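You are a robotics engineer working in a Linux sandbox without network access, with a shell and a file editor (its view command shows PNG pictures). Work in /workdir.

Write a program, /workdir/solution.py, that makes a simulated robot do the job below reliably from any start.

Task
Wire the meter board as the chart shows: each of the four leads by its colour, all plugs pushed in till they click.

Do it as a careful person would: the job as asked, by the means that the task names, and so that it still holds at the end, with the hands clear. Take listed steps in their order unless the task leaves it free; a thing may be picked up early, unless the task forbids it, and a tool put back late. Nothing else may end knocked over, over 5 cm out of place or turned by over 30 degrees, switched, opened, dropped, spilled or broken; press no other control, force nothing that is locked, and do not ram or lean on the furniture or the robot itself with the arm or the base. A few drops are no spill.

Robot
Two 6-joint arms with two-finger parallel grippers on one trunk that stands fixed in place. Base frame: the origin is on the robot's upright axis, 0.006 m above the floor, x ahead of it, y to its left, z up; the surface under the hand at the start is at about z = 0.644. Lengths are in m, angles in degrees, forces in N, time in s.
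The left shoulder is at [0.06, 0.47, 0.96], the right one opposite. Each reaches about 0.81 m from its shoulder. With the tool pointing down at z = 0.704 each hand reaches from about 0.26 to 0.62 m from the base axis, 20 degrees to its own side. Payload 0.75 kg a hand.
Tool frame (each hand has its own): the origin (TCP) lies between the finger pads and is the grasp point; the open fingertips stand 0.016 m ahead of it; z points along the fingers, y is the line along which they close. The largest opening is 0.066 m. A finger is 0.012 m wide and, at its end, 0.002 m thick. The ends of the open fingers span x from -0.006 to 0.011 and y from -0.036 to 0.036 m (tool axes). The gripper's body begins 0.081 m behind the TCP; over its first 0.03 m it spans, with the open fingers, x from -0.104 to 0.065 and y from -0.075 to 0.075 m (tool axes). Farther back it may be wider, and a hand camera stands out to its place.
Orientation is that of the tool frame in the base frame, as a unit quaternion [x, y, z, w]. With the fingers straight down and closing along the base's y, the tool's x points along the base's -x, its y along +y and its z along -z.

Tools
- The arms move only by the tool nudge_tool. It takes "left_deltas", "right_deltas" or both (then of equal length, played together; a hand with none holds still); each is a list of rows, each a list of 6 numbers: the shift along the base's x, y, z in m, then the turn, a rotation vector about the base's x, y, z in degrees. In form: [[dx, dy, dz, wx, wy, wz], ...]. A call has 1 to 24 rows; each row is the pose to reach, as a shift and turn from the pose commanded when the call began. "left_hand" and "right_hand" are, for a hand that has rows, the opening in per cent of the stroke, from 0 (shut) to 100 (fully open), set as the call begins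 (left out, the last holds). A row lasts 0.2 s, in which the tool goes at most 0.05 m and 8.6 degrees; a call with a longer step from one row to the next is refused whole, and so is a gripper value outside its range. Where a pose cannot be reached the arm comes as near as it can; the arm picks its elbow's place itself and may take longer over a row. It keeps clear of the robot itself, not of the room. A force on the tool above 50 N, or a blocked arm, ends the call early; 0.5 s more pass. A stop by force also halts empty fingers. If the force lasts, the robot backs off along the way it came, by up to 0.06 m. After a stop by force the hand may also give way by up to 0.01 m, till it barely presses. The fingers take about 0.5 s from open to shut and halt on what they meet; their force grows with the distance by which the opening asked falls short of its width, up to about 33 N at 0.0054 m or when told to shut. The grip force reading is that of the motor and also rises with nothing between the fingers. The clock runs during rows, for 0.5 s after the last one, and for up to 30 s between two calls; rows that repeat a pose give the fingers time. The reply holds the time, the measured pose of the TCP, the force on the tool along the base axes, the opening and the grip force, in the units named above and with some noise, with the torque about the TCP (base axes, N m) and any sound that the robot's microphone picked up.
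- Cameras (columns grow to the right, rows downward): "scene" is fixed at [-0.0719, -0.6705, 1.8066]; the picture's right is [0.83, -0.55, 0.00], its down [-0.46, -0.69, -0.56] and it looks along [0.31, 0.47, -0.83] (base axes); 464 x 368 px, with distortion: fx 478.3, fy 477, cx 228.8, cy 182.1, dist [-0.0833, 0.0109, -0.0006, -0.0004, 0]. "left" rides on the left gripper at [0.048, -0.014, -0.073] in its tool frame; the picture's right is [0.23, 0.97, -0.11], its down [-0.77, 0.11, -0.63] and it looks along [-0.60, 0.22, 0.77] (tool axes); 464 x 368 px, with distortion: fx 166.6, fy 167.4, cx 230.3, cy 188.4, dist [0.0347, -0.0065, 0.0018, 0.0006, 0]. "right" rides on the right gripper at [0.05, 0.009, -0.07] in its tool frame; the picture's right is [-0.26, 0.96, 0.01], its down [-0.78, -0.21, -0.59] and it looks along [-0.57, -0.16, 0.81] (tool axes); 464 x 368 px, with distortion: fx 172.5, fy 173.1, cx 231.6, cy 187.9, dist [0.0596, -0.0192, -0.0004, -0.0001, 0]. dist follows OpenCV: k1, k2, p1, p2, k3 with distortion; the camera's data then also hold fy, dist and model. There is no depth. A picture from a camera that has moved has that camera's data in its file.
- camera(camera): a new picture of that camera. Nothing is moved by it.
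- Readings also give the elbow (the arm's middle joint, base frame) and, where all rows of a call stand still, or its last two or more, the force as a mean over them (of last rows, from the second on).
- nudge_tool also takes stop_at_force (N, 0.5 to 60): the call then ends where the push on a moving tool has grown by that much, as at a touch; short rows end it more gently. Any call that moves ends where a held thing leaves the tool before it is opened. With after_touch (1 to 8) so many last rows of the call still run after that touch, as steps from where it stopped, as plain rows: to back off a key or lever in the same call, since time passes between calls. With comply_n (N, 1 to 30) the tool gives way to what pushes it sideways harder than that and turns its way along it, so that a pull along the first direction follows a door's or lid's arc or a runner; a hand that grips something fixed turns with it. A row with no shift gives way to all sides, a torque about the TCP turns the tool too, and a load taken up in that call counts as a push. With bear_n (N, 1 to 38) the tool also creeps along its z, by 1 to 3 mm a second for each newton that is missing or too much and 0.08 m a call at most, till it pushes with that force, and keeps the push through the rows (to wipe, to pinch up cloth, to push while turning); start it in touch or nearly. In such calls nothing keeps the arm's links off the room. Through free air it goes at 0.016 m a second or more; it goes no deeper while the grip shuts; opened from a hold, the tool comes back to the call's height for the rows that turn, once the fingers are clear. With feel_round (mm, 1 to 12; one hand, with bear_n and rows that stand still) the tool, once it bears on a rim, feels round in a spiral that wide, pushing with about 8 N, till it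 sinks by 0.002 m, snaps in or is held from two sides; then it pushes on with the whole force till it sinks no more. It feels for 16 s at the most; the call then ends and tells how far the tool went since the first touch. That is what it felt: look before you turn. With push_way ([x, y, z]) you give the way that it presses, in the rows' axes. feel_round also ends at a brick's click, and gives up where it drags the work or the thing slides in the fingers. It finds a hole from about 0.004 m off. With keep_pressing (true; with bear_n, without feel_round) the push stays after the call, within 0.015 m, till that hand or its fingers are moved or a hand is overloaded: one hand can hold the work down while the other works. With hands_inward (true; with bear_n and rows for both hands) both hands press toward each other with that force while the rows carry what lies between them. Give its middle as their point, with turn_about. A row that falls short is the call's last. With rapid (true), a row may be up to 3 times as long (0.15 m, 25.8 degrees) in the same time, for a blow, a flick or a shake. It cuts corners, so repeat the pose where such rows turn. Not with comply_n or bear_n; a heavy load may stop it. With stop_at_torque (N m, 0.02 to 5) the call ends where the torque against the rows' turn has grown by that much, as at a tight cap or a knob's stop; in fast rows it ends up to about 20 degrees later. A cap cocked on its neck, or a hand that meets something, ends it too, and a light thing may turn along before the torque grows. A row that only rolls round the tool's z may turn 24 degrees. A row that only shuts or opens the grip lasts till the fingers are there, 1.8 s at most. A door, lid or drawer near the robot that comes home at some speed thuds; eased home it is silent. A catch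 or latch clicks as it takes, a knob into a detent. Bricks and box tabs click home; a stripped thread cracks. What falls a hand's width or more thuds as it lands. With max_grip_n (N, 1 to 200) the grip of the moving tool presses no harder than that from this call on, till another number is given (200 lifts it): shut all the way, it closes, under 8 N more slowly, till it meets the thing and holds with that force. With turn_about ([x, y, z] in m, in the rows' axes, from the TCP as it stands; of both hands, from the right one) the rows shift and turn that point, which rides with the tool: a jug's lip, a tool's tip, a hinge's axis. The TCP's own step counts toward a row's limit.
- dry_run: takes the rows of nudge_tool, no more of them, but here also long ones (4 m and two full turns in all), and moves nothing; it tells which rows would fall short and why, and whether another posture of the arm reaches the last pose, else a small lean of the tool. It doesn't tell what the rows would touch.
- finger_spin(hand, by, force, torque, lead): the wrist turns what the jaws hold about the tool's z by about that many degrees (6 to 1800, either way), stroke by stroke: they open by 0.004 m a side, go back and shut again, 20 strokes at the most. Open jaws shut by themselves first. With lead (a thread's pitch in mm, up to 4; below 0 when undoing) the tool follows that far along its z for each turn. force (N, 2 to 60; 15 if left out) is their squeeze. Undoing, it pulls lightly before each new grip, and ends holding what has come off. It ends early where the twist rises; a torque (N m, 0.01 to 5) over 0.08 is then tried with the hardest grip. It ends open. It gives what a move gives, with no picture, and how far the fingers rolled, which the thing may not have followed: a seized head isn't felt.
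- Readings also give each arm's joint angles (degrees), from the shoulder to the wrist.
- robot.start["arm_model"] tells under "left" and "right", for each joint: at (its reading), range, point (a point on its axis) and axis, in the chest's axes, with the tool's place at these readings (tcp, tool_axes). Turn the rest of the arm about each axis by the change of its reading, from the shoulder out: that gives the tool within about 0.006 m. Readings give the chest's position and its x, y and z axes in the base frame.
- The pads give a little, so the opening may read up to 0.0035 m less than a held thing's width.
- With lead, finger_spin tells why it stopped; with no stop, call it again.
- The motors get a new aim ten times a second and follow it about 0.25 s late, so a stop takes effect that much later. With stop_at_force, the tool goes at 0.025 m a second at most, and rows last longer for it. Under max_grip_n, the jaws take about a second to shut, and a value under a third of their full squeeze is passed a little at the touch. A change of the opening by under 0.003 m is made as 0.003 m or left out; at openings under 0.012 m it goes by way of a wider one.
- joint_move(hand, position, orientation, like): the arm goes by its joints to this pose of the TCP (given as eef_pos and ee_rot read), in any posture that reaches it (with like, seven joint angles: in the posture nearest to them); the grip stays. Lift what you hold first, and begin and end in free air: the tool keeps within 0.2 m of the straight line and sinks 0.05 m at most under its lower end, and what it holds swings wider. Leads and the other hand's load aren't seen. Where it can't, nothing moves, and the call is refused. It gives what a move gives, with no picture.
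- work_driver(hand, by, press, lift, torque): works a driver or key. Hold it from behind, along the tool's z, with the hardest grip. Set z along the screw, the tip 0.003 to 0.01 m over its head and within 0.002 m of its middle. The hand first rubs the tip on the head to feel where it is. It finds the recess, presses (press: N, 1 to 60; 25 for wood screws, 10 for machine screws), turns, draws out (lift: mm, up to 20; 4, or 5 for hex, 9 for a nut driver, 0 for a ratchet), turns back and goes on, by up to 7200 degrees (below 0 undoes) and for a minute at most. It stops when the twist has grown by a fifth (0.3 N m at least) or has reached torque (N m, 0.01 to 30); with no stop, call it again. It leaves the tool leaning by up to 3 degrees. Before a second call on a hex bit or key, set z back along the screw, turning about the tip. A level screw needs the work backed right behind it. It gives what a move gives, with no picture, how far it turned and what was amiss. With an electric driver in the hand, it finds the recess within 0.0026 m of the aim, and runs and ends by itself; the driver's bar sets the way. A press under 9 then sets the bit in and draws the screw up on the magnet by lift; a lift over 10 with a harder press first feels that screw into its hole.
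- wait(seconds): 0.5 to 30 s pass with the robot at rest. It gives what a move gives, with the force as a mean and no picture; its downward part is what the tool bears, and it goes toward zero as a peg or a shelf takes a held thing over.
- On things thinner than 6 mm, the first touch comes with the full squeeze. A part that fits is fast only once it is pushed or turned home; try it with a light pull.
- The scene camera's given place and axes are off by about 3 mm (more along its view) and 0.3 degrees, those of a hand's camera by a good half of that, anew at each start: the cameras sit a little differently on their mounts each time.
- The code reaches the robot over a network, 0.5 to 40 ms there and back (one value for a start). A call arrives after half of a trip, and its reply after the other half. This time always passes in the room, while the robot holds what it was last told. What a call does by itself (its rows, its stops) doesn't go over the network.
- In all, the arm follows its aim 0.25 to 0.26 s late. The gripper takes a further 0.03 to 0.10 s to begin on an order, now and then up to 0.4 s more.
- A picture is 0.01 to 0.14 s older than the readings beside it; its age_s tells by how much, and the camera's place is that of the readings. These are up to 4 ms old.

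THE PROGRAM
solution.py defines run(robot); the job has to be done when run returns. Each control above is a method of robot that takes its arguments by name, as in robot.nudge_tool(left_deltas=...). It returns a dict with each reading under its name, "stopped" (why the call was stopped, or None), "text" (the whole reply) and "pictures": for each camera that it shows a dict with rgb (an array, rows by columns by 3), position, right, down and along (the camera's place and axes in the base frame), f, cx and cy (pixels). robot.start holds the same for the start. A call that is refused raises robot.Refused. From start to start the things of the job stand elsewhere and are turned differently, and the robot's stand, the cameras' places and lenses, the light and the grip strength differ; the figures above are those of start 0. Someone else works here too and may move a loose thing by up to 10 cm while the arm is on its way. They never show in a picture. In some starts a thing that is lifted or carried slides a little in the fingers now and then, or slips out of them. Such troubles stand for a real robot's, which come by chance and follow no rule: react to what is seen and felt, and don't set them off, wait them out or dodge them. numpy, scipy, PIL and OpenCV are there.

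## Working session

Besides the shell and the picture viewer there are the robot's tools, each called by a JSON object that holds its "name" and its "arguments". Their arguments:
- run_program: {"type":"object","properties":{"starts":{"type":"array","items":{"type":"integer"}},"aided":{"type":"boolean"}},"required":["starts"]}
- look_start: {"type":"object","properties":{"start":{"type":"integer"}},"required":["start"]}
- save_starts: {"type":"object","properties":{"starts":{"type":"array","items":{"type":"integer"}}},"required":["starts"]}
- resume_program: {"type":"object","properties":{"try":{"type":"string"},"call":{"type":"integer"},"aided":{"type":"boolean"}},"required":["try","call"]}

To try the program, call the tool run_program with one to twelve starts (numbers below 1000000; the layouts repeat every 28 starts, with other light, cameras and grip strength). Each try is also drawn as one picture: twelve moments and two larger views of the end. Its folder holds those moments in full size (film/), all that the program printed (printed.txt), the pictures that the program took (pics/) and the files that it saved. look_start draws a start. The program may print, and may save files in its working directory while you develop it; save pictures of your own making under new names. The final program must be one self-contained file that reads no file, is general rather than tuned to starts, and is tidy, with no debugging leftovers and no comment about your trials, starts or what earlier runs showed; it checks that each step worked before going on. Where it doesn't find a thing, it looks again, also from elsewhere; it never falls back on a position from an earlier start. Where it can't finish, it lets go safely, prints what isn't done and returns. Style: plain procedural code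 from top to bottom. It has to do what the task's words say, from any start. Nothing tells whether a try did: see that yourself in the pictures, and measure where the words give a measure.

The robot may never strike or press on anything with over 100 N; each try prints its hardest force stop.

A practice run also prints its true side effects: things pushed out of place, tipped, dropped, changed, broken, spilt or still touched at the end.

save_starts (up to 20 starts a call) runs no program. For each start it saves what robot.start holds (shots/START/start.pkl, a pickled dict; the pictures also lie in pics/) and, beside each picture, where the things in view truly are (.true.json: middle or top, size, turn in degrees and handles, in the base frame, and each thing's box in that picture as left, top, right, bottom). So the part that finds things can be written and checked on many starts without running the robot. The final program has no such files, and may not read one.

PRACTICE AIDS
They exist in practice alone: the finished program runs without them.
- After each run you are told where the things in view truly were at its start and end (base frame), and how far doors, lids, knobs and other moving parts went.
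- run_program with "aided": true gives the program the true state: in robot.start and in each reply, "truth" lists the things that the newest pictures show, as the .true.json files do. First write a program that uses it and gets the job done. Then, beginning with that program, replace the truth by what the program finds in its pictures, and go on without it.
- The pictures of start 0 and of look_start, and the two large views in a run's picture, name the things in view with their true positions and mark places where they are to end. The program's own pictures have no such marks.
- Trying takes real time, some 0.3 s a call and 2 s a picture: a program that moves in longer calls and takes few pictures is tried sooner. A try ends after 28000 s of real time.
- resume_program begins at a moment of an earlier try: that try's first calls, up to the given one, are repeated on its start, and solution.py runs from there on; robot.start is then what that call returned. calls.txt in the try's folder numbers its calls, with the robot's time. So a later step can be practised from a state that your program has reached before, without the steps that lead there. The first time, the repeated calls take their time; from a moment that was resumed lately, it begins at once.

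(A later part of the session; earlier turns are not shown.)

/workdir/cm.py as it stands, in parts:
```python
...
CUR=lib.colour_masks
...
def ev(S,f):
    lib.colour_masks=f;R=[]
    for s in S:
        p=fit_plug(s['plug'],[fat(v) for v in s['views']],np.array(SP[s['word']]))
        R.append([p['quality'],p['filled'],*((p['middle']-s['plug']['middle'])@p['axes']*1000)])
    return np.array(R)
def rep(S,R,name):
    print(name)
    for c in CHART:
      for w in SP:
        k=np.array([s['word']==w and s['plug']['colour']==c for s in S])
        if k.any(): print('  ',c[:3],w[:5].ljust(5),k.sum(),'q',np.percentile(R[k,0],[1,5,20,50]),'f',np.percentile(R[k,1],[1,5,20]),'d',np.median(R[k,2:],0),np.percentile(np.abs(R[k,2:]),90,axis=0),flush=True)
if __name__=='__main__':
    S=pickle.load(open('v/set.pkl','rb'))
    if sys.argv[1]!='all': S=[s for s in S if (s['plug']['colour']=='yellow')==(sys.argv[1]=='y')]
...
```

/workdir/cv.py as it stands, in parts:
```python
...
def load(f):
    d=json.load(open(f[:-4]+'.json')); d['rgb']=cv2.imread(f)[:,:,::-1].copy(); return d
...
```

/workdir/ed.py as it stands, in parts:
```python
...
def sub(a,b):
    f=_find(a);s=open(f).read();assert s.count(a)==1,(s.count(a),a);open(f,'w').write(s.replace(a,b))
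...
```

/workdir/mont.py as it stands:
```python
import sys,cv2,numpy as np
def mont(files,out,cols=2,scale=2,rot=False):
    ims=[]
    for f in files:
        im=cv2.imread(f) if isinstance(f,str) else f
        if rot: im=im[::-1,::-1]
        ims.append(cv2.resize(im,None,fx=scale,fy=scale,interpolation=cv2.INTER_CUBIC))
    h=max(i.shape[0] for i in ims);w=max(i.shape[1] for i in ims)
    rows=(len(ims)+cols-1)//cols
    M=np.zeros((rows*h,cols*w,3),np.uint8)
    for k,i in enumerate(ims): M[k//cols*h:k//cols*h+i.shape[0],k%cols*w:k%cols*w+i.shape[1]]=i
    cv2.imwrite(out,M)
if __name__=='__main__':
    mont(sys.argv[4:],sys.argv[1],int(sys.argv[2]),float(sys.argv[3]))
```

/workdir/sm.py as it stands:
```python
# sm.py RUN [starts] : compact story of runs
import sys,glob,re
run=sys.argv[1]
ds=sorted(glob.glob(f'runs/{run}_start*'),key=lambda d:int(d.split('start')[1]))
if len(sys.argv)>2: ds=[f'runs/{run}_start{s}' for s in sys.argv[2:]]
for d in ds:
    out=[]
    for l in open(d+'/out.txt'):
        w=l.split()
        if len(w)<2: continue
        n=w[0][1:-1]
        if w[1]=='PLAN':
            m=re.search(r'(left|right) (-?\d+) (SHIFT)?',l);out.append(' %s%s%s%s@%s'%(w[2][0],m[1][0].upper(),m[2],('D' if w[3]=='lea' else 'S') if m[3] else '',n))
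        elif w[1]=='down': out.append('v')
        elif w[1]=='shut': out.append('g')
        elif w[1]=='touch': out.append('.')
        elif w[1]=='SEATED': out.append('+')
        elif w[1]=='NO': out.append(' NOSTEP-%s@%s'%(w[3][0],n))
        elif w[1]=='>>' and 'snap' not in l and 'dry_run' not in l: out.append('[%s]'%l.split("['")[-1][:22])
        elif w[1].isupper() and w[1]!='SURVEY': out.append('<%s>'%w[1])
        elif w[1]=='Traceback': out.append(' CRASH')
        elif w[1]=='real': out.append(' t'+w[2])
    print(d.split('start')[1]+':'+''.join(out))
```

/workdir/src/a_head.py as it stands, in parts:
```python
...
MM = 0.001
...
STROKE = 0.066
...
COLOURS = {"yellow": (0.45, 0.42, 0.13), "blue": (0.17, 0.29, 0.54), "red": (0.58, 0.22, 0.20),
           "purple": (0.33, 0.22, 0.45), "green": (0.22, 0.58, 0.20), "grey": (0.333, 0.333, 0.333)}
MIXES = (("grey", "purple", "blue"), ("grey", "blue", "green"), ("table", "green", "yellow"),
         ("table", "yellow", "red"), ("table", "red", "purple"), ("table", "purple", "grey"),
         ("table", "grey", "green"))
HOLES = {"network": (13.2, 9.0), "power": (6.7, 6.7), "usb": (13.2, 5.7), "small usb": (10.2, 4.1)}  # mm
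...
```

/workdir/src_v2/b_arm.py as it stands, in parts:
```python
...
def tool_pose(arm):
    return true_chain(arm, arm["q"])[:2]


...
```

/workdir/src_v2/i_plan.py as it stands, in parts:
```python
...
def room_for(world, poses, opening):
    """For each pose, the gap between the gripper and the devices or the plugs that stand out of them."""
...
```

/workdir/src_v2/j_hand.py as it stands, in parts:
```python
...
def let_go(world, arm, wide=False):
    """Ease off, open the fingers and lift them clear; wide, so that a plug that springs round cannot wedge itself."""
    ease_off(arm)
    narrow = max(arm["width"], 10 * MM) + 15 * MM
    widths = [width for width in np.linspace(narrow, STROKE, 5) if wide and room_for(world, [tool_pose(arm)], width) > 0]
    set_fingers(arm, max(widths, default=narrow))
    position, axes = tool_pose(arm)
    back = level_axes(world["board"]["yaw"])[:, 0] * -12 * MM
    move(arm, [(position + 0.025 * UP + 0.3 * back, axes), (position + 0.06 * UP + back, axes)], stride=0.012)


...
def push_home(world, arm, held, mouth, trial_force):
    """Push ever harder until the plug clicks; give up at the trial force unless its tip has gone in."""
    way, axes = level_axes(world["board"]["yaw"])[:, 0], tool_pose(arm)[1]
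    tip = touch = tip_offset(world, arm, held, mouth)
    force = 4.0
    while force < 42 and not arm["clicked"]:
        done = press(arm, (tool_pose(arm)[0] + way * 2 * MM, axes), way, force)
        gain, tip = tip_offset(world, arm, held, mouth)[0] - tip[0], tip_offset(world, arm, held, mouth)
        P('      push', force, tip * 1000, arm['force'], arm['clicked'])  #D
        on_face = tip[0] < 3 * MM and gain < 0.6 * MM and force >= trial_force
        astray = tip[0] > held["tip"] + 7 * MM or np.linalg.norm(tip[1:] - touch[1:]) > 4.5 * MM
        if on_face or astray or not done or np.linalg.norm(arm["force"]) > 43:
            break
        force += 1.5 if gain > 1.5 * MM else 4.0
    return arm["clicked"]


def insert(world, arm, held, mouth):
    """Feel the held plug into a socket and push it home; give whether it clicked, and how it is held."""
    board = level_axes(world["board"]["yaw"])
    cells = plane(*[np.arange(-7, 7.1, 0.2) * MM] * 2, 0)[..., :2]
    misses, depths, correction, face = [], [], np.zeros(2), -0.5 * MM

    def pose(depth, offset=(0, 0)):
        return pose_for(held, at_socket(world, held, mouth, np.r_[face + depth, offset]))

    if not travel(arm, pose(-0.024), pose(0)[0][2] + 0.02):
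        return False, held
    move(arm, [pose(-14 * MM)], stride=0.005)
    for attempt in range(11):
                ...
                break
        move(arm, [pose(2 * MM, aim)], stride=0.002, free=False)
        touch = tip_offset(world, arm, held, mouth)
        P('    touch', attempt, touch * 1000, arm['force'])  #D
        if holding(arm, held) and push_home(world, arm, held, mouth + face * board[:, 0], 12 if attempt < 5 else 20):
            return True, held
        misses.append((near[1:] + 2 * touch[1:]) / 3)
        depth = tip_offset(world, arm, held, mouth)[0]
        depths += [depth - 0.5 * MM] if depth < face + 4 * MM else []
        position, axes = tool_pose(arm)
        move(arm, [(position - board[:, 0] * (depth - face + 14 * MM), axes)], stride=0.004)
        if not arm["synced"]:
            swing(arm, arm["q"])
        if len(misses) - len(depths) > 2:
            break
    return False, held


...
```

View /workdir/v/a.png

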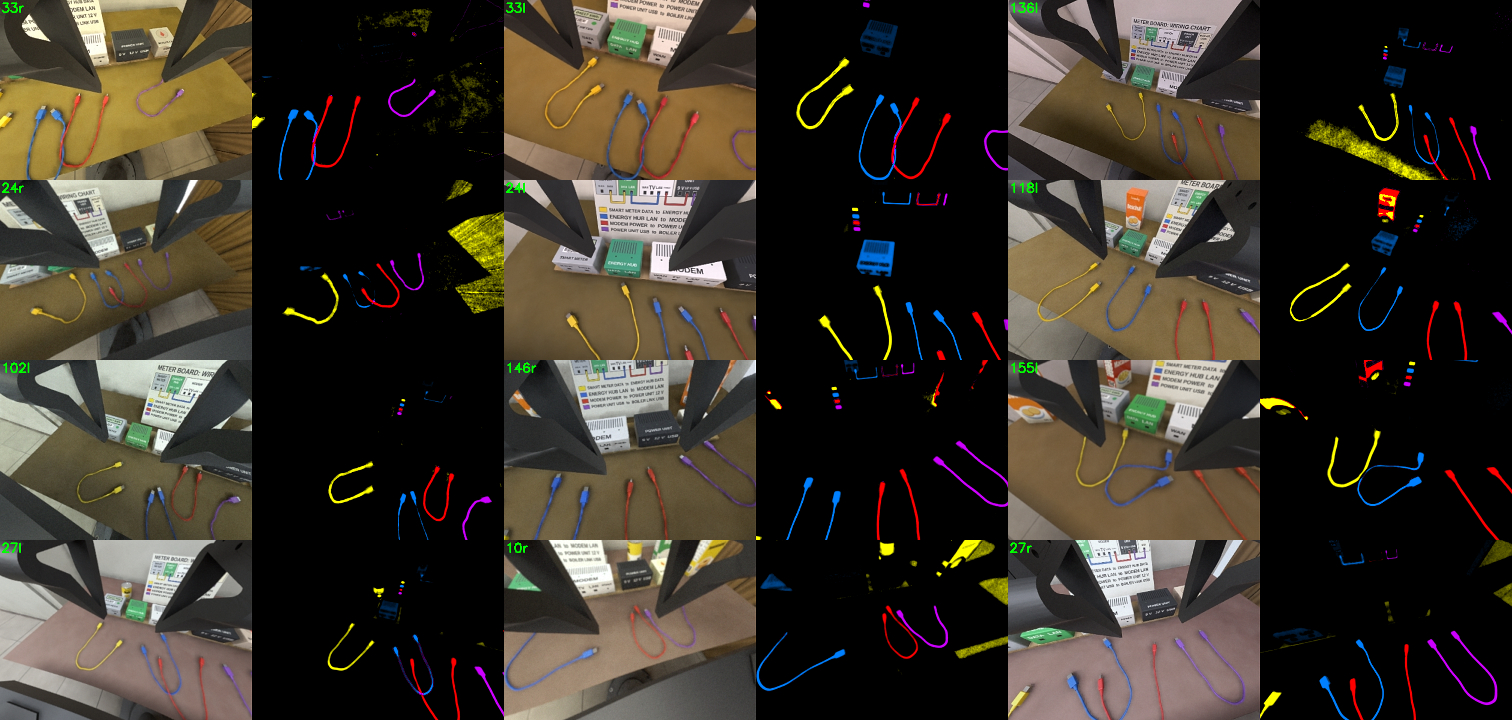

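```bash
cd /workdir && cat > t23.py <<'E'
from lib import *
D={}
for f in sorted(glob.glob('runs/01[1-9]_start*/out.txt')):
    cur=None
    for l in open(f):
        m=re.search(r'held (\w+) ',l)
        if m: kind=m[1]
        if 'touch' in l: cur=[]
        m=re.search(r'push (\S+) \[ *(\S+) .*\] (True|False)',l)
        if m and cur is not None: cur.append((float(m[1]),float(m[2]),m[3]=='True'))
        elif cur and '>>' not in l:
            st=[c[1] for c,p in zip(cur[1:],cur) if c[0]>=12 and c[1]-p[1]<0.6 and not c[2]]
            if st: D.setdefault((kind,cur[-1][2]),[]).append(st[0])
            cur=None
for k in sorted(D): a=np.sort(D[k]);print(k,len(a),np.median(a).round(1),(a[:12] if k[1] else a[-22:]).round(1))
E
python3 t23.py; cat > t24.py <<'E'
from cm import *
S=[s for s in pickle.load(open('v/set.pkl','rb')) if s['plug']['colour']=='blue' and s['word']!='close' and s['f']>.5]
M=lib.MIXES
for t in (None,(0.245,0.47,0.285),(0.22,0.47,0.31)):
    if t:
        lib.MIXES=(M[0],('grey','blue','teal'),('grey','teal','green'))+M[2:]
        for s in S:
            for v in s['views']: v['arm']['colours']['teal']=t
    rep(S,ev(S,CUR),t)
E
python3 t24.py
```

```text
('net', False) 90 2.9 [ 9.9 10.2 10.8 10.9 10.9 11.  11.  11.5 11.6 11.7 11.7 11.8 12.2 12.6 12.8 12.9 13.2 13.4 13.5 14.8 14.9 15.9]
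('net', True) 10 7.1 [ 5.9  5.9  6.6  6.8  6.9  7.2  7.8  8.8  9.4 10.3]
('pow', False) 16 3.9 [-3.6 -1.7 -1.   0.3  0.5  0.8  3.1  3.2  4.6  4.8  5.   5.3  5.3  5.4  5.6  7.2]
('pow', True) 4 6.3 [5.6 6.1 6.5 9.2]
('sma', False) 41 -2.2 [-2.3 -2.2 -2.2 -2.2 -1.9 -1.9 -1.8 -1.5 -1.5 -1.3 -1.3 -1.2 -1.  -0.6 -0.4  0.1  0.1  0.2  0.6  0.9  1.4  2.4]
('sma', True) 1 3.7 [3.7]
('usb', False) 16 -0.6 [-3.1 -2.6 -2.3 -2.  -1.6 -1.  -0.6 -0.6 -0.6 -0.6 -0.5 -0.4 -0.3  1.5  1.6  1.8]
('usb', True) 5 4.6 [3.8 4.6 4.6 5.4 6.1]
None
   blu held  45 q [0.65 0.67 0.75 0.77] f [0.98 0.98 0.99] d [ 0.02  0.02 -0.01] [0.42 0.11 0.29]
   blu check 69 q [0.47 0.56 0.71 0.77] f [0.95 0.96 0.98] d [ 0.13 -0.01 -0.01] [0.55 0.1  0.41]
(0.245, 0.47, 0.285)
   blu held  45 q [0.64 0.69 0.74 0.77] f [0.98 0.98 0.99] d [ 0.03  0.01 -0.06] [0.41 0.11 0.28]
   blu check 69 q [0.55 0.69 0.75 0.79] f [0.96 0.97 0.98] d [ 0.   -0.01 -0.05] [0.67 0.1  0.29]
(0.22, 0.47, 0.31)
   blu held  45 q [0.65 0.71 0.73 0.77] f [0.98 0.98 0.99] d [ 0.07  0.02 -0.13] [0.4  0.12 0.32]
   blu check 69 q [0.59 0.7  0.76 0.8 ] f [0.96 0.97 0.98] d [-0.05 -0.01 -0.08] [0.76 0.1  0.29]
```

```bash
cd /workdir && cat > t23.py <<'E'
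from lib import *
from collections import Counter
D={};C=Counter()
for f in sorted(glob.glob('runs/01[1-9]_start*/out.txt')):
    cur=None
    for l in open(f):
        m=re.search(r'held (\w+) ',l)
        if m: kind=m[1]
        if 'touch' in l: cur=[];at=l.split()[0]
        m=re.search(r'push (\S+) \[ *(\S+) .*\] (True|False)',l)
        if m and cur is not None: cur.append((float(m[1]),float(m[2]),m[3]=='True'))
        elif cur and '>>' not in l:
            st=[c[1] for c,p in zip(cur[1:],cur) if c[0]>=12 and c[1]-p[1]<0.6 and not c[2]]
            if st and st[0]>3 and not cur[-1][2]: D.setdefault((f[5:-8],kind),[]).append((at,st[0]))
            if cur[-1][2] and f[5:8]>'011': C[kind,round(cur[-1][0]/4)*4]+=1
            cur=None
for k in D: print(k,len(D[k]),D[k][:5])
print(sorted(C.items()))
E
python3 t23.py
```

```text
('011_start13', 'net') 10 [('[352]', 11.53), ('[363]', 11.62), ('[374]', 6.22), ('[385]', 6.79), ('[396]', 6.88)]
('012_start18', 'pow') 1 [('[250]', 7.17)]
('013_start15', 'net') 32 [('[459]', 6.2), ('[471]', 8.66), ('[487]', 12.91), ('[501]', 13.54), ('[539]', 9.35)]
('013_start21', 'net') 2 [('[314]', 3.37), ('[327]', 4.17)]
('015_start47', 'pow') 1 [('[216]', 3.09)]
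('016_start63', 'pow') 8 [('[336]', 3.2), ('[352]', 4.8), ('[366]', 5.03), ('[377]', 5.26), ('[388]', 5.61)]
[(('net', 8), 62), (('net', 12), 36), (('net', 16), 51), (('net', 20), 11), (('net', 24), 8), (('pow', 4), 3), (('pow', 8), 20), (('pow', 12), 26), (('pow', 16), 27), (('pow', 20), 9), (('sma', 4), 4), (('sma', 8), 15), (('sma', 12), 16), (('sma', 16), 8), (('sma', 20), 1), (('usb', 4), 2), (('usb', 8), 9), (('usb', 12), 13), (('usb', 16), 13), (('usb', 20), 5), (('usb', 24), 1)]
```

```bash
cd /workdir && cat > e1.py <<'E'
from ed import *
sub('''           "purple": (0.33, 0.22, 0.45), "green": (0.22, 0.58, 0.20), "grey": (0.333, 0.333, 0.333)}
MIXES = (("grey", "purple", "blue"), ("grey", "blue", "green"), ("table", "green", "yellow"),
         ("table", "yellow", "red"), ("table", "red", "purple"), ("table", "purple", "grey"),
         ("table", "grey", "green"))''','''           "purple": (0.33, 0.22, 0.45), "green": (0.22, 0.58, 0.20), "teal": (0.235, 0.47, 0.295),
           "grey": (0.333, 0.333, 0.333)}
MIXES = (("grey", "purple", "blue"), ("grey", "blue", "teal"), ("grey", "teal", "green"),
         ("table", "green", "yellow"), ("table", "yellow", "red"), ("table", "red", "purple"),
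         ("table", "purple", "grey"), ("table", "grey", "green"))''')
sub('while force < 42 and','while force < 37 and')
sub('''    misses, depths, correction, face = [], [], np.zeros(2), -0.5 * MM''','''    misses, depths, correction, face, jams = [], [], np.zeros(2), -0.5 * MM, 0''')
sub('''        depths += [depth - 0.5 * MM] if depth < face + 4 * MM else []
''','''        if depth < face + 4 * MM:
            depths.append(depth - 0.5 * MM)
        else:
            jams += 1
''')
sub('''        if len(misses) - len(depths) > 2:''','''        if jams == 3:''')
sub('''    widths = [width for width in np.linspace(narrow, STROKE, 5) if wide and room_for(world, [tool_pose(arm)], width) > 0]''','''    widths = [width for width in np.linspace(narrow, STROKE, 5)
              if wide and room_for(world, [tool_pose(arm)], width) > 0]''')
E
grep -q '"teal"' src/a_head.py || python3 e1.py; grep -c teal src/a_head.py; grep -n jams src/j_hand.py; rm -rf src_v3; cp -r src src_v3; python3 build.py dev
```

```text
2
186:    misses, depths, correction, face, jams = [], [], np.zeros(2), -0.5 * MM, 0
228:            jams += 1
233:        if jams == 3:
1616 lines
```

{"name": "run_program", "arguments": {"starts": [33,136,127,130,148,152,154,58,137,124,118,129], "aided": true}}

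```text
start 33: the program ran to its end; ended at 419 s after 402 calls; force stops 0; side effects: none; picture: runs/020_start33/film.png
truly, at the start (base frame, m): yellow patch lead middle [0.323, 0.292, 0.75]; yellow network plug middle [0.455, 0.28, 0.754], turned -105.0 degrees; yellow network plug middle [0.373, 0.228, 0.754], turned -121.0 degrees; blue patch lead middle [0.275, 0.101, 0.753]; blue network plug middle [0.376, 0.133, 0.754], turned -100.0 degrees; blue network plug middle [0.366, 0.089, 0.755], turned -48.0 degrees; red patch lead middle [0.298, 0.019, 0.751]; red power plug middle [0.402, 0.034, 0.754], turned -105.0 degrees; red power plug middle [0.386, -0.054, 0.754], turned -111.0 degrees; purple patch lead middle [0.365, -0.218, 0.75]; purple usb plug middle [0.455, -0.29, 0.753], turned -125.0 degrees; purple small usb plug middle [0.369, -0.316, 0.753], turned -150.0 degrees
truly, at the end (base frame, m): yellow patch lead middle [0.397, 0.243, 0.767]; yellow network plug middle [0.489, 0.307, 0.788], turned -87.0 degrees; yellow network plug middle [0.495, 0.217, 0.786], turned -86.0 degrees; blue patch lead middle [0.414, 0.078, 0.767]; blue network plug middle [0.498, 0.168, 0.786], turned -85.0 degrees; blue network plug middle [0.508, -0.003, 0.789], turned -86.0 degrees; red patch lead middle [0.417, -0.117, 0.768]; red power plug middle [0.51, -0.05, 0.788], turned -86.0 degrees; red power plug middle [0.517, -0.174, 0.788], turned -88.0 degrees; purple patch lead middle [0.425, -0.263, 0.769]; purple usb plug middle [0.52, -0.218, 0.788], turned -86.0 degrees; purple small usb plug middle [0.523, -0.313, 0.787], turned -87.0 degrees
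All four leads are plugged in.

start 136: the program ran to its end; ended at 359 s after 365 calls; force stops 1, the hardest at 50 N; side effects: none; picture: runs/020_start136/film.png
truly, at the start (base frame, m): yellow patch lead middle [0.311, 0.124, 0.645]; yellow network plug middle [0.329, 0.249, 0.649], turned -31.0 degrees; yellow network plug middle [0.43, 0.13, 0.649], turned -53.0 degrees; blue patch lead middle [0.312, -0.042, 0.647]; blue network plug middle [0.403, 0.033, 0.649], turned -66.0 degrees; blue network plug middle [0.398, -0.041, 0.649], turned -44.0 degrees; red patch lead middle [0.286, -0.145, 0.646]; red power plug middle [0.315, -0.046, 0.65], turned -64.0 degrees; red power plug middle [0.412, -0.138, 0.649], turned -67.0 degrees; purple patch lead middle [0.318, -0.285, 0.645]; purple usb plug middle [0.409, -0.212, 0.648], turned -93.0 degrees; purple small usb plug middle [0.411, -0.369, 0.648], turned -109.0 degrees; wiring chart middle [0.685, 0.088, 0.754], turned -85.0 degrees
truly, at the end (base frame, m): yellow patch lead middle [0.354, 0.204, 0.66]; yellow network plug middle [0.448, 0.253, 0.677], turned -86.0 degrees; yellow network plug middle [0.454, 0.165, 0.679], turned -85.0 degrees; blue patch lead middle [0.372, 0.033, 0.663]; blue network plug middle [0.458, 0.119, 0.679], turned -86.0 degrees; blue network plug middle [0.468, -0.047, 0.677], turned -86.0 degrees; red patch lead middle [0.382, -0.164, 0.659]; red power plug middle [0.471, -0.093, 0.676], turned -85.0 degrees; red power plug middle [0.48, -0.213, 0.677], turned -86.0 degrees; purple patch lead middle [0.394, -0.312, 0.66]; purple usb plug middle [0.482, -0.254, 0.677], turned -86.0 degrees; purple small usb plug middle [0.491, -0.347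, 0.677], turned -86.0 degrees
All four leads are plugged in.

start 127: the program ran to its end; ended at 441 s after 423 calls; force stops 0; side effects: none; picture: runs/020_start127/film.png
truly, at the start (base frame, m): yellow patch lead middle [0.379, 0.232, 0.723]; yellow network plug middle [0.462, 0.337, 0.727], turned -61.0 degrees; yellow network plug middle [0.506, 0.198, 0.727], turned -74.0 degrees; blue patch lead middle [0.378, 0.107, 0.723]; blue network plug middle [0.476, 0.038, 0.727], turned -86.0 degrees; blue network plug middle [0.401, 0.014, 0.727], turned -147.0 degrees; red patch lead middle [0.408, -0.164, 0.723]; red power plug middle [0.464, -0.043, 0.727], turned -48.0 degrees; red power plug middle [0.52, -0.143, 0.727], turned -47.0 degrees; purple patch lead middle [0.34, -0.263, 0.723]; purple usb plug middle [0.484, -0.283, 0.726], turned -129.0 degrees; purple small usb plug middle [0.376, -0.354, 0.726], turned -131.0 degrees
truly, at the end (base frame, m): yellow patch lead middle [0.415, 0.236, 0.74]; yellow network plug middle [0.525, 0.283, 0.758], turned -90.0 degrees; yellow network plug middle [0.526, 0.182, 0.761], turned -90.0 degrees; blue patch lead middle [0.428, 0.047, 0.738]; blue network plug middle [0.525, 0.129, 0.761], turned -89.0 degrees; blue network plug middle [0.527, -0.06, 0.759], turned -90.0 degrees; red patch lead middle [0.419, -0.182, 0.739]; red power plug middle [0.525, -0.112, 0.758], turned -90.0 degrees; red power plug middle [0.525, -0.249, 0.759], turned -89.0 degrees; purple patch lead middle [0.423, -0.369, 0.74]; purple usb plug middle [0.526, -0.296, 0.758], turned -90.0 degrees; purple small usb plug middle [0.525, -0.402, 0.762], turned -90.0 degrees; food carton middle [0.475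, 0.567, 0.813], turned -61.0 degrees
All four leads are plugged in.

start 130: the program ran to its end; ended at 386 s after 375 calls; force stops 0; side effects: none; picture: runs/020_start130/film.png
truly, at the start (base frame, m): yellow patch lead middle [0.238, 0.22, 0.651]; yellow network plug middle [0.346, 0.166, 0.655], turned -136.0 degrees; yellow network plug middle [0.264, 0.121, 0.655], turned -132.0 degrees; blue patch lead middle [0.217, -0.058, 0.651]; blue network plug middle [0.295, -0.003, 0.655], turned -92.0 degrees; blue network plug middle [0.318, -0.034, 0.655], turned -54.0 degrees; red patch lead middle [0.351, -0.118, 0.651]; red power plug middle [0.451, -0.109, 0.654], turned -105.0 degrees; red power plug middle [0.448, -0.163, 0.654], turned -102.0 degrees; purple patch lead middle [0.312, -0.262, 0.651]; purple usb plug middle [0.42, -0.278, 0.653], turned -147.0 degrees; purple small usb plug middle [0.337, -0.388, 0.653], turned -148.0 degrees; toilet roll middle [0.734, -0.371, 0.695], turned 161.0 degrees; wiring chart middle [0.73, -0.016, 0.768], turned -85.0 degrees
truly, at the end (base frame, m): yellow patch lead middle [0.334, 0.19, 0.667]; yellow network plug middle [0.429, 0.242, 0.683], turned -85.0 degrees; yellow network plug middle [0.438, 0.152, 0.686], turned -86.0 degrees; blue patch lead middle [0.357, 0.007, 0.666]; blue network plug middle [0.442, 0.104, 0.685], turned -84.0 degrees; blue network plug middle [0.458, -0.068, 0.683], turned -85.0 degrees; red patch lead middle [0.369, -0.186, 0.666]; red power plug middle [0.459, -0.115, 0.683], turned -85.0 degrees; red power plug middle [0.471, -0.239, 0.683], turned -84.0 degrees; purple patch lead middle [0.38, -0.339, 0.667]; purple usb plug middle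 [0.476, -0.281, 0.683], turned -86.0 degrees; purple small usb plug middle [0.479, -0.377, 0.684], turned -85.0 degrees
All four leads are plugged in.

start 148: the program ran to its end; ended at 371 s after 373 calls; force stops 0; side effects: none; picture: runs/020_start148/film.png
truly, at the start (base frame, m): yellow patch lead middle [0.352, 0.442, 0.849]; yellow network plug middle [0.453, 0.424, 0.853], turned -137.0 degrees; yellow network plug middle [0.44, 0.338, 0.853], turned -115.0 degrees; blue patch lead middle [0.332, 0.161, 0.849]; blue network plug middle [0.467, 0.147, 0.853], turned -117.0 degrees; blue network plug middle [0.408, 0.122, 0.853], turned -80.0 degrees; red patch lead middle [0.388, 0.006, 0.849]; red power plug middle [0.482, -0.061, 0.853], turned -141.0 degrees; red power plug middle [0.462, -0.074, 0.853], turned -120.0 degrees; purple patch lead middle [0.306, -0.226, 0.848]; purple usb plug middle [0.379, -0.129, 0.852], turned -40.0 degrees; purple small usb plug middle [0.402, -0.178, 0.851], turned -39.0 degrees
truly, at the end (base frame, m): yellow patch lead middle [0.43, 0.359, 0.868]; yellow network plug middle [0.542, 0.408, 0.891], turned -90.0 degrees; yellow network plug middle [0.543, 0.306, 0.889], turned -90.0 degrees; blue patch lead middle [0.438, 0.152, 0.867]; blue network plug middle [0.543, 0.252, 0.889], turned -90.0 degrees; blue network plug middle [0.543, 0.059, 0.892], turned -90.0 degrees; red patch lead middle [0.433, -0.065, 0.871]; red power plug middle [0.541, 0.005, 0.893], turned -90.0 degrees; red power plug middle [0.541, -0.135, 0.892], turned -90.0 degrees; purple patch lead middle [0.431, -0.233, 0.868]; purple usb plug middle [0.541, -0.183, 0.891], turned -90.0 degrees; purple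 small usb plug middle [0.538, -0.291, 0.888], turned -90.0 degrees; food tin middle [0.569, -0.488, 0.911], turned 71.0 degrees; preserving jar middle [0.714, -0.443, 0.921], turned -148.0 degrees
All four leads are plugged in.

start 152: the program ran to its end; ended at 347 s after 360 calls; force stops 0; side effects: none; picture: runs/020_start152/film.png
truly, at the start (base frame, m): yellow patch lead middle [0.302, 0.371, 0.823]; yellow network plug middle [0.428, 0.451, 0.828], turned -83.0 degrees; yellow network plug middle [0.38, 0.254, 0.828], turned -113.0 degrees; blue patch lead middle [0.316, 0.172, 0.823]; blue network plug middle [0.433, 0.226, 0.828], turned -89.0 degrees; blue network plug middle [0.414, 0.076, 0.828], turned -116.0 degrees; red patch lead middle [0.391, -0.016, 0.823]; red power plug middle [0.501, -0.014, 0.827], turned -120.0 degrees; red power plug middle [0.486, -0.092, 0.827], turned -105.0 degrees; purple patch lead middle [0.365, -0.241, 0.823]; purple usb plug middle [0.451, -0.167, 0.826], turned -68.0 degrees; purple small usb plug middle [0.486, -0.243, 0.826], turned -75.0 degrees
truly, at the end (base frame, m): yellow patch lead middle [0.415, 0.317, 0.843]; yellow network plug middle [0.522, 0.367, 0.866], turned -89.0 degrees; yellow network plug middle [0.526, 0.268, 0.863], turned -89.0 degrees; blue patch lead middle [0.426, 0.12, 0.842]; blue network plug middle [0.527, 0.215, 0.863], turned -89.0 degrees; blue network plug middle [0.53, 0.028, 0.865], turned -90.0 degrees; red patch lead middle [0.425, -0.094, 0.845]; red power plug middle [0.529, -0.025, 0.866], turned -89.0 degrees; red power plug middle [0.531, -0.161, 0.866], turned -90.0 degrees; purple patch lead middle [0.425, -0.262, 0.842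]; purple usb plug middle [0.533, -0.208, 0.865], turned -89.0 degrees; purple small usb plug middle [0.531, -0.312, 0.863], turned -90.0 degrees; drink can middle [0.53, 0.612, 0.88], turned -86.0 degrees
All four leads are plugged in.

start 154: the program ran to its end; ended at 460 s after 463 calls; force stops 1, the hardest at 50 N; side effects: none; picture: runs/020_start154/film.png
truly, at the start (base frame, m): yellow patch lead middle [0.372, 0.296, 0.831]; yellow network plug middle [0.435, 0.363, 0.835], turned -72.0 degrees; yellow network plug middle [0.481, 0.358, 0.835], turned -57.0 degrees; blue patch lead middle [0.319, 0.137, 0.83]; blue network plug middle [0.407, 0.157, 0.835], turned -131.0 degrees; blue network plug middle [0.44, 0.083, 0.835], turned -97.0 degrees; red patch lead middle [0.296, -0.013, 0.83]; red power plug middle [0.415, 0.045, 0.834], turned -84.0 degrees; red power plug middle [0.379, -0.12, 0.834], turned -125.0 degrees; purple patch lead middle [0.409, -0.315, 0.83]; purple usb plug middle [0.499, -0.294, 0.833], turned -109.0 degrees; purple small usb plug middle [0.53, -0.339, 0.833], turned -82.0 degrees
truly, at the end (base frame, m): yellow patch lead middle [0.422, 0.277, 0.85]; yellow network plug middle [0.525, 0.339, 0.873], turned -86.0 degrees; yellow network plug middle [0.532, 0.241, 0.87], turned -86.0 degrees; blue patch lead middle [0.441, 0.086, 0.85]; blue network plug middle [0.535, 0.189, 0.87], turned -87.0 degrees; blue network plug middle [0.547, 0.004, 0.873], turned -86.0 degrees; red patch lead middle [0.45, -0.123, 0.851]; red power plug middle [0.549, -0.048, 0.873], turned -86.0 degrees; red power plug middle [0.558, -0.183, 0.873], turned -87.0 degrees; purple patch lead middle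 [0.457, -0.286, 0.85]; purple usb plug middle [0.56, -0.229, 0.872], turned -86.0 degrees; purple small usb plug middle [0.564, -0.333, 0.868], turned -86.0 degrees; food tin middle [0.698, -0.481, 0.891], turned 153.0 degrees
All four leads are plugged in.

start 58: the program ran to its end; ended at 389 s after 389 calls; force stops 0; side effects: none; picture: runs/020_start58/film.png
truly, at the start (base frame, m): yellow patch lead middle [0.281, 0.273, 0.777]; yellow network plug middle [0.383, 0.315, 0.782], turned -107.0 degrees; yellow network plug middle [0.396, 0.235, 0.782], turned -84.0 degrees; blue patch lead middle [0.281, -0.051, 0.778]; blue network plug middle [0.373, 0.026, 0.782], turned -40.0 degrees; blue network plug middle [0.363, -0.026, 0.782], turned -28.0 degrees; red patch lead middle [0.393, -0.15, 0.778]; red power plug middle [0.518, -0.186, 0.782], turned -129.0 degrees; red power plug middle [0.434, -0.218, 0.782], turned -74.0 degrees; purple patch lead middle [0.288, -0.259, 0.778]; purple usb plug middle [0.431, -0.275, 0.781], turned -109.0 degrees; purple small usb plug middle [0.316, -0.352, 0.78], turned -106.0 degrees
truly, at the end (base frame, m): yellow patch lead middle [0.451, 0.212, 0.796]; yellow network plug middle [0.56, 0.264, 0.817], turned -91.0 degrees; yellow network plug middle [0.557, 0.166, 0.816], turned -92.0 degrees; blue patch lead middle [0.453, 0.033, 0.795]; blue network plug middle [0.555, 0.115, 0.816], turned -91.0 degrees; blue network plug middle [0.548, -0.069, 0.817], turned -92.0 degrees; red patch lead middle [0.44, -0.174, 0.796]; red power plug middle [0.545, -0.12, 0.817], turned -92.0 degrees; red power plug middle [0.54, -0.253, 0.817], turned -92.0 degrees; purple patch lead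 middle [0.433, -0.34, 0.796]; purple usb plug middle [0.538, -0.299, 0.817], turned -93.0 degrees; purple small usb plug middle [0.536, -0.401, 0.814], turned -92.0 degrees
All four leads are plugged in.

start 137: the program ran to its end; ended at 367 s after 369 calls; force stops 0; side effects: none; picture: runs/020_start137/film.png
truly, at the start (base frame, m): yellow patch lead middle [0.414, 0.458, 0.707]; yellow network plug middle [0.514, 0.502, 0.711], turned -98.0 degrees; yellow network plug middle [0.516, 0.382, 0.711], turned -110.0 degrees; blue patch lead middle [0.369, 0.233, 0.707]; blue network plug middle [0.438, 0.215, 0.711], turned -159.0 degrees; blue network plug middle [0.462, 0.144, 0.711], turned -126.0 degrees; red patch lead middle [0.329, 0.124, 0.707]; red power plug middle [0.456, 0.106, 0.711], turned -115.0 degrees; red power plug middle [0.369, 0.03, 0.711], turned -123.0 degrees; purple patch lead middle [0.42, -0.277, 0.707]; purple usb plug middle [0.491, -0.191, 0.71], turned -34.0 degrees; purple small usb plug middle [0.491, -0.231, 0.709], turned -19.0 degrees
truly, at the end (base frame, m): yellow patch lead middle [0.431, 0.356, 0.722]; yellow network plug middle [0.531, 0.403, 0.742], turned -89.0 degrees; yellow network plug middle [0.534, 0.311, 0.742], turned -88.0 degrees; blue patch lead middle [0.444, 0.169, 0.723]; blue network plug middle [0.536, 0.263, 0.743], turned -88.0 degrees; blue network plug middle [0.541, 0.089, 0.742], turned -88.0 degrees; red patch lead middle [0.445, -0.025, 0.723]; red power plug middle [0.541, 0.04, 0.741], turned -88.0 degrees; red power plug middle [0.545, -0.086, 0.742], turned -88.0 degrees; purple patch lead middle [0.449, -0.168, 0.724]; purple usb plug middle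 [0.547, -0.13, 0.741], turned -88.0 degrees; food tin middle [0.681, -0.373, 0.758], turned 96.0 degrees
All four leads are plugged in.

start 124: the program ran to its end; ended at 358 s after 375 calls; force stops 0; side effects: none; picture: runs/020_start124/film.png
truly, at the start (base frame, m): yellow patch lead middle [0.302, 0.371, 0.823]; yellow network plug middle [0.429, 0.451, 0.828], turned -83.0 degrees; yellow network plug middle [0.38, 0.253, 0.828], turned -114.0 degrees; blue patch lead middle [0.317, 0.172, 0.823]; blue network plug middle [0.433, 0.226, 0.828], turned -89.0 degrees; blue network plug middle [0.414, 0.075, 0.828], turned -116.0 degrees; red patch lead middle [0.392, -0.015, 0.823]; red power plug middle [0.501, -0.014, 0.827], turned -122.0 degrees; red power plug middle [0.486, -0.092, 0.827], turned -104.0 degrees; purple patch lead middle [0.365, -0.241, 0.823]; purple usb plug middle [0.451, -0.167, 0.826], turned -67.0 degrees; purple small usb plug middle [0.487, -0.244, 0.826], turned -77.0 degrees
truly, at the end (base frame, m): yellow patch lead middle [0.415, 0.318, 0.843]; yellow network plug middle [0.524, 0.367, 0.866], turned -89.0 degrees; yellow network plug middle [0.525, 0.268, 0.863], turned -89.0 degrees; blue patch lead middle [0.426, 0.12, 0.842]; blue network plug middle [0.527, 0.215, 0.863], turned -89.0 degrees; blue network plug middle [0.53, 0.027, 0.866], turned -89.0 degrees; red patch lead middle [0.425, -0.096, 0.843]; red power plug middle [0.528, -0.025, 0.866], turned -89.0 degrees; red power plug middle [0.532, -0.161, 0.865], turned -89.0 degrees; purple patch lead middle [0.425, -0.263, 0.843]; purple usb plug middle [0.532, -0.209, 0.866], turned -88.0 degrees; purple small usb plug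 middle [0.532, -0.313, 0.863], turned -89.0 degrees; drink can middle [0.53, 0.612, 0.88], turned -86.0 degrees
All four leads are plugged in.

start 118: the program ran to its end; ended at 377 s after 392 calls; force stops 0; side effects: none; picture: runs/020_start118/film.png
truly, at the start (base frame, m): yellow patch lead middle [0.297, 0.33, 0.724]; yellow network plug middle [0.432, 0.302, 0.728], turned -110.0 degrees; yellow network plug middle [0.349, 0.247, 0.728], turned -110.0 degrees; blue patch lead middle [0.33, 0.125, 0.724]; blue network plug middle [0.466, 0.135, 0.728], turned -103.0 degrees; blue network plug middle [0.402, 0.047, 0.728], turned -103.0 degrees; red patch lead middle [0.296, -0.107, 0.724]; red power plug middle [0.391, -0.085, 0.728], turned -111.0 degrees; red power plug middle [0.413, -0.16, 0.728], turned -87.0 degrees; purple patch lead middle [0.342, -0.379, 0.724]; purple usb plug middle [0.425, -0.289, 0.727], turned -65.0 degrees; purple small usb plug middle [0.462, -0.397, 0.727], turned -78.0 degrees; wiring chart middle [0.808, -0.156, 0.853], turned -97.0 degrees; food carton middle [0.693, -0.491, 0.819], turned 114.0 degrees
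truly, at the end (base frame, m): yellow patch lead middle [0.439, 0.272, 0.741]; yellow network plug middle [0.552, 0.302, 0.759], turned -97.0 degrees; yellow network plug middle [0.54, 0.205, 0.762], turned -97.0 degrees; blue patch lead middle [0.423, 0.072, 0.74]; blue network plug middle [0.535, 0.153, 0.762], turned -97.0 degrees; blue network plug middle [0.513, -0.033, 0.759], turned -96.0 degrees; red patch lead middle [0.394, -0.134, 0.741]; red power plug middle [0.505, -0.084, 0.76], turned -97.0 degrees; red power plug middle [0.49, -0.218, 0.759], turned -97.0 degrees; purple patch lead middle [0.373, -0.303, 0.742]; purple usb plug middle [0.484, -0.264, 0.759], turned -97.0 degrees; purple small usb plug middle [0.472, -0.367, 0.761], turned -97.0 degrees; food carton middle [0.606, 0.53, 0.797], turned -109.0 degrees; food carton middle [0.693, -0.491, 0.819], turned 114.0 degrees
All four leads are plugged in.

start 129: the program ran to its end; ended at 389 s after 399 calls; force stops 0; side effects: none; picture: runs/020_start129/film.png
truly, at the start (base frame, m): yellow patch lead middle [0.243, 0.239, 0.637]; yellow network plug middle [0.328, 0.325, 0.641], turned -71.0 degrees; yellow network plug middle [0.346, 0.19, 0.641], turned -85.0 degrees; blue patch lead middle [0.312, 0.108, 0.637]; blue network plug middle [0.41, 0.146, 0.641], turned -96.0 degrees; blue network plug middle [0.408, 0.042, 0.641], turned -105.0 degrees; red patch lead middle [0.31, -0.154, 0.637]; red power plug middle [0.395, -0.091, 0.641], turned -77.0 degrees; red power plug middle [0.414, -0.172, 0.641], turned -77.0 degrees; purple patch lead middle [0.224, -0.112, 0.637]; purple usb plug middle [0.329, -0.047, 0.64], turned -94.0 degrees; purple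 small usb plug middle [0.295, -0.222, 0.64], turned -127.0 degrees; wiring chart middle [0.675, 0.075, 0.758], turned -84.0 degrees; detergent beaker middle [0.609, -0.418, 0.686], turned -72.0 degrees
truly, at the end (base frame, m): yellow patch lead middle [0.318, 0.259, 0.653]; yellow network plug middle [0.409, 0.315, 0.669], turned -83.0 degrees; yellow network plug middle [0.419, 0.228, 0.671], turned -84.0 degrees; blue patch lead middle [0.345, 0.089, 0.652]; blue network plug middle [0.425, 0.181, 0.671], turned -83.0 degrees; blue network plug middle [0.444, 0.017, 0.669], turned -83.0 degrees; red patch lead middle [0.362, -0.1, 0.653]; red power plug middle [0.447, -0.029, 0.67], turned -84.0 degrees; red power plug middle [0.462, -0.148, 0.669], turned -83.0 degrees; purple patch lead middle [0.375, -0.246, 0.653]; purple usb plug middle [0.466, -0.189, 0.668], turned -85.0 degrees; purple small usb plug middle [0.472, -0.282, 0.672], turned -83.0 degrees; detergent beaker middle [0.609, -0.418, 0.686], turned -72.0 degrees
All four leads are plugged in.
```

```bash
cd /workdir && python3 sm.py 020 | cut -c1-260; for s in 136 154; do grep -B7 -A4 'stopped in row' runs/020_start$s/out.txt | cut -c1-150; done
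```

```text
33: rR22@110vg.+ rR27@143vvg.+ pR22@173vg.+ pR17@201vg.+ bL22@233vg.+ bR10D@268vvg bR37@285vg.+ yL12@316vg.+ yL17@348vg.+ t511
58: yL12@108vg.+ yL22@137vg.+ bR27@167vg.+ bL17@197vg.+ pR22@231vg..+ pR17@268vg..+ rR42@303vg.+ rR17@334vg.+ t466
118: bL22@108vvg.+ bL42@139vg.+ pR7@177vg.+ pR17@205vg.+ yL12@247vg.+ yL17@276vg.+ rR17@308vg.+ rR22@337vg.+ t444
124: pR22@110vg..+ pR22@144vg.+ rR22@170vg.+ rR42@204vg.+ bL22@233vg.+ bL32@261vg.+ yL17@298vg.+ yL17@325vg.+ t428
127: yL27@108vg.+ yL12@137vg.+ pR22@168vg.+ pR12@197vg..+ rR22@231vg.+ rR10D@261vvg rR17@278vg.+ bL22@308vg.+ bR17@340 bL10D@349vvg bR22@368vg.+ t506
129: yL27@108vvg.+ yL17@138vg.+ bL27@173vvg.+ bL27@203vg..+ pR12@249vg.+ pR12@279vg..+ rR27@314vg.+ rR12@344vg.+ t472
130: yL7@117vg.+ yL7@143vg.+ pR27@173vg.+ pR7@200vg..+ rR37@234vg.+ rR12@260vg.+ bL22@288vg..+ bR17@322vg.+ t440
136: yL32@108vg.+ yL27@136vg.+ pR7@165vg.+ pR7@191v[stopped in row 1 (righ]g.+ rR7@219vg.+ rR12@246vg.+ bL17@274vvg..+ bR22@312vg.+ t437
137: yL17@108vg.+ yL32@138vvg.+ rL37@167vg.+ rR17@198vg.+ pR22@228vg.+ pR17@257vg.+ bL22@287vg.+ bL17@316vg.+ t448
148: yL22@108vg.+ yL22@138vg.+ bL22@166vg.+ bL32@194vg.+ pR22@226vg.+ pR22@253vg.+ rR27@282vg.+ rR47@311vg.+ t431
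152: pR22@110vg.+ pR22@137vg.+ rR22@165vg.+ rR42@192vg.+ bL22@223vvg.+ bL32@252vg.+ yL17@280vg.+ yL17@308vg.+ t424
154: rR22@110vg.+ rR32@143vg.+ pR22@173vg..+ pR22@207vvg..+ bL22@244vvvg.+ bL47@277vg..+ yL22@315vg.+ yL22@345vg.[stopped in row 1 (left].. yL17@409vg.+ t550
[184] SEATED POWER UNIT USB right 7 [-1.95  0.52  1.  ]
[190]    found purple ['sma [ 425.7 -382.4  650. ] y-22 t0 r-0 f0.98 q0.84']
[191] PLAN purple sma [ 425.7 -382.4  650. ] y-22 t0 r-0 f0.98 q0.84 right 7 BOILER LINK USB -0.08
[194]    close sma [ 426.2 -382.6  649.6] y-22 t-0 r-0 f0.99 q0.91 [25.1  13.19 10.57] False
[197]    close sma [ 426.  -382.5  650.6] y-22 t-0 r-0 f0.99 q0.94 [24.67 12.98 10.53] False
[197]    grip 0.0 0 [8. 8.]
[199]    down [0.44 1.02 0.47] [-3.1 -1.8  4.5]
[200] >> nudge_tool ['stopped in row 1 (right hand): the force on the tool passed its limit at 50 N (the readings are from after the stop); the comman
[200]    shut 12.76 small usb False sma [ 426.  -382.5  650.5] y-22 t-0 r-0 f0.99 q0.94 [-3.04  0.77 12.72]
[207]    held sma [ 472.4 -348.4  680.3] y4 t-0 r-0 f0.98 q0.75 [0.72 0.21 0.  ] [0.46 0.27 0.32] [0.   0.08 0.  ]
[208]       near [0.  0.4] [-3.98 -0.83  0.07] [0.41 0.16]
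[209]     touch 0 [ 0.91 -0.57 -0.36] [-8.1 -2.7  5.8]
[366]       push 16.0 [ 5.9   0.   -0.62] [-16.   -3.2  -2. ] False
[367]       push 17.5 [ 6.24  0.09 -0.68] [-24.5   0.2   1.6] False
[368]       push 21.5 [ 6.26  0.16 -0.9 ] [-34.2   1.7   1.9] False
[369]       push 25.5 [ 6.28  0.29 -0.9 ] [-27.4  -2.9   3.6] False
[370]       push 29.5 [ 6.38  0.28 -0.9 ] [-31.7  -2.9   1.1] False
[371]       push 33.5 [9.62 0.56 0.11] [-27.   -6.   -1.2] False
[372]       push 35.0 [12.59  0.33  1.07] [-41.6  -1.3  -5.1] False
[373] >> nudge_tool ['stopped in row 1 (left hand): the force on the tool passed its limit at 50 N (the readings are from after the stop); the command
[373]       push 36.5 [11.98 -0.1   1.11] [-5.8  1.8  6.5] False
[376]    held net [497.9 335.4 879.3] y4 t0 r-0 f0.99 q0.85 [-0.81  0.12 -1.09] [-0.81  0.12 -1.09] [ 0.02  0.13 -0.03]
[377]       near [-0.2  1.4] [-2.76  0.85  0.72] [-0.87  0.27]
[378]     touch 1 [0.57 0.74 0.83] [-6.6  1.8  0.6]
```

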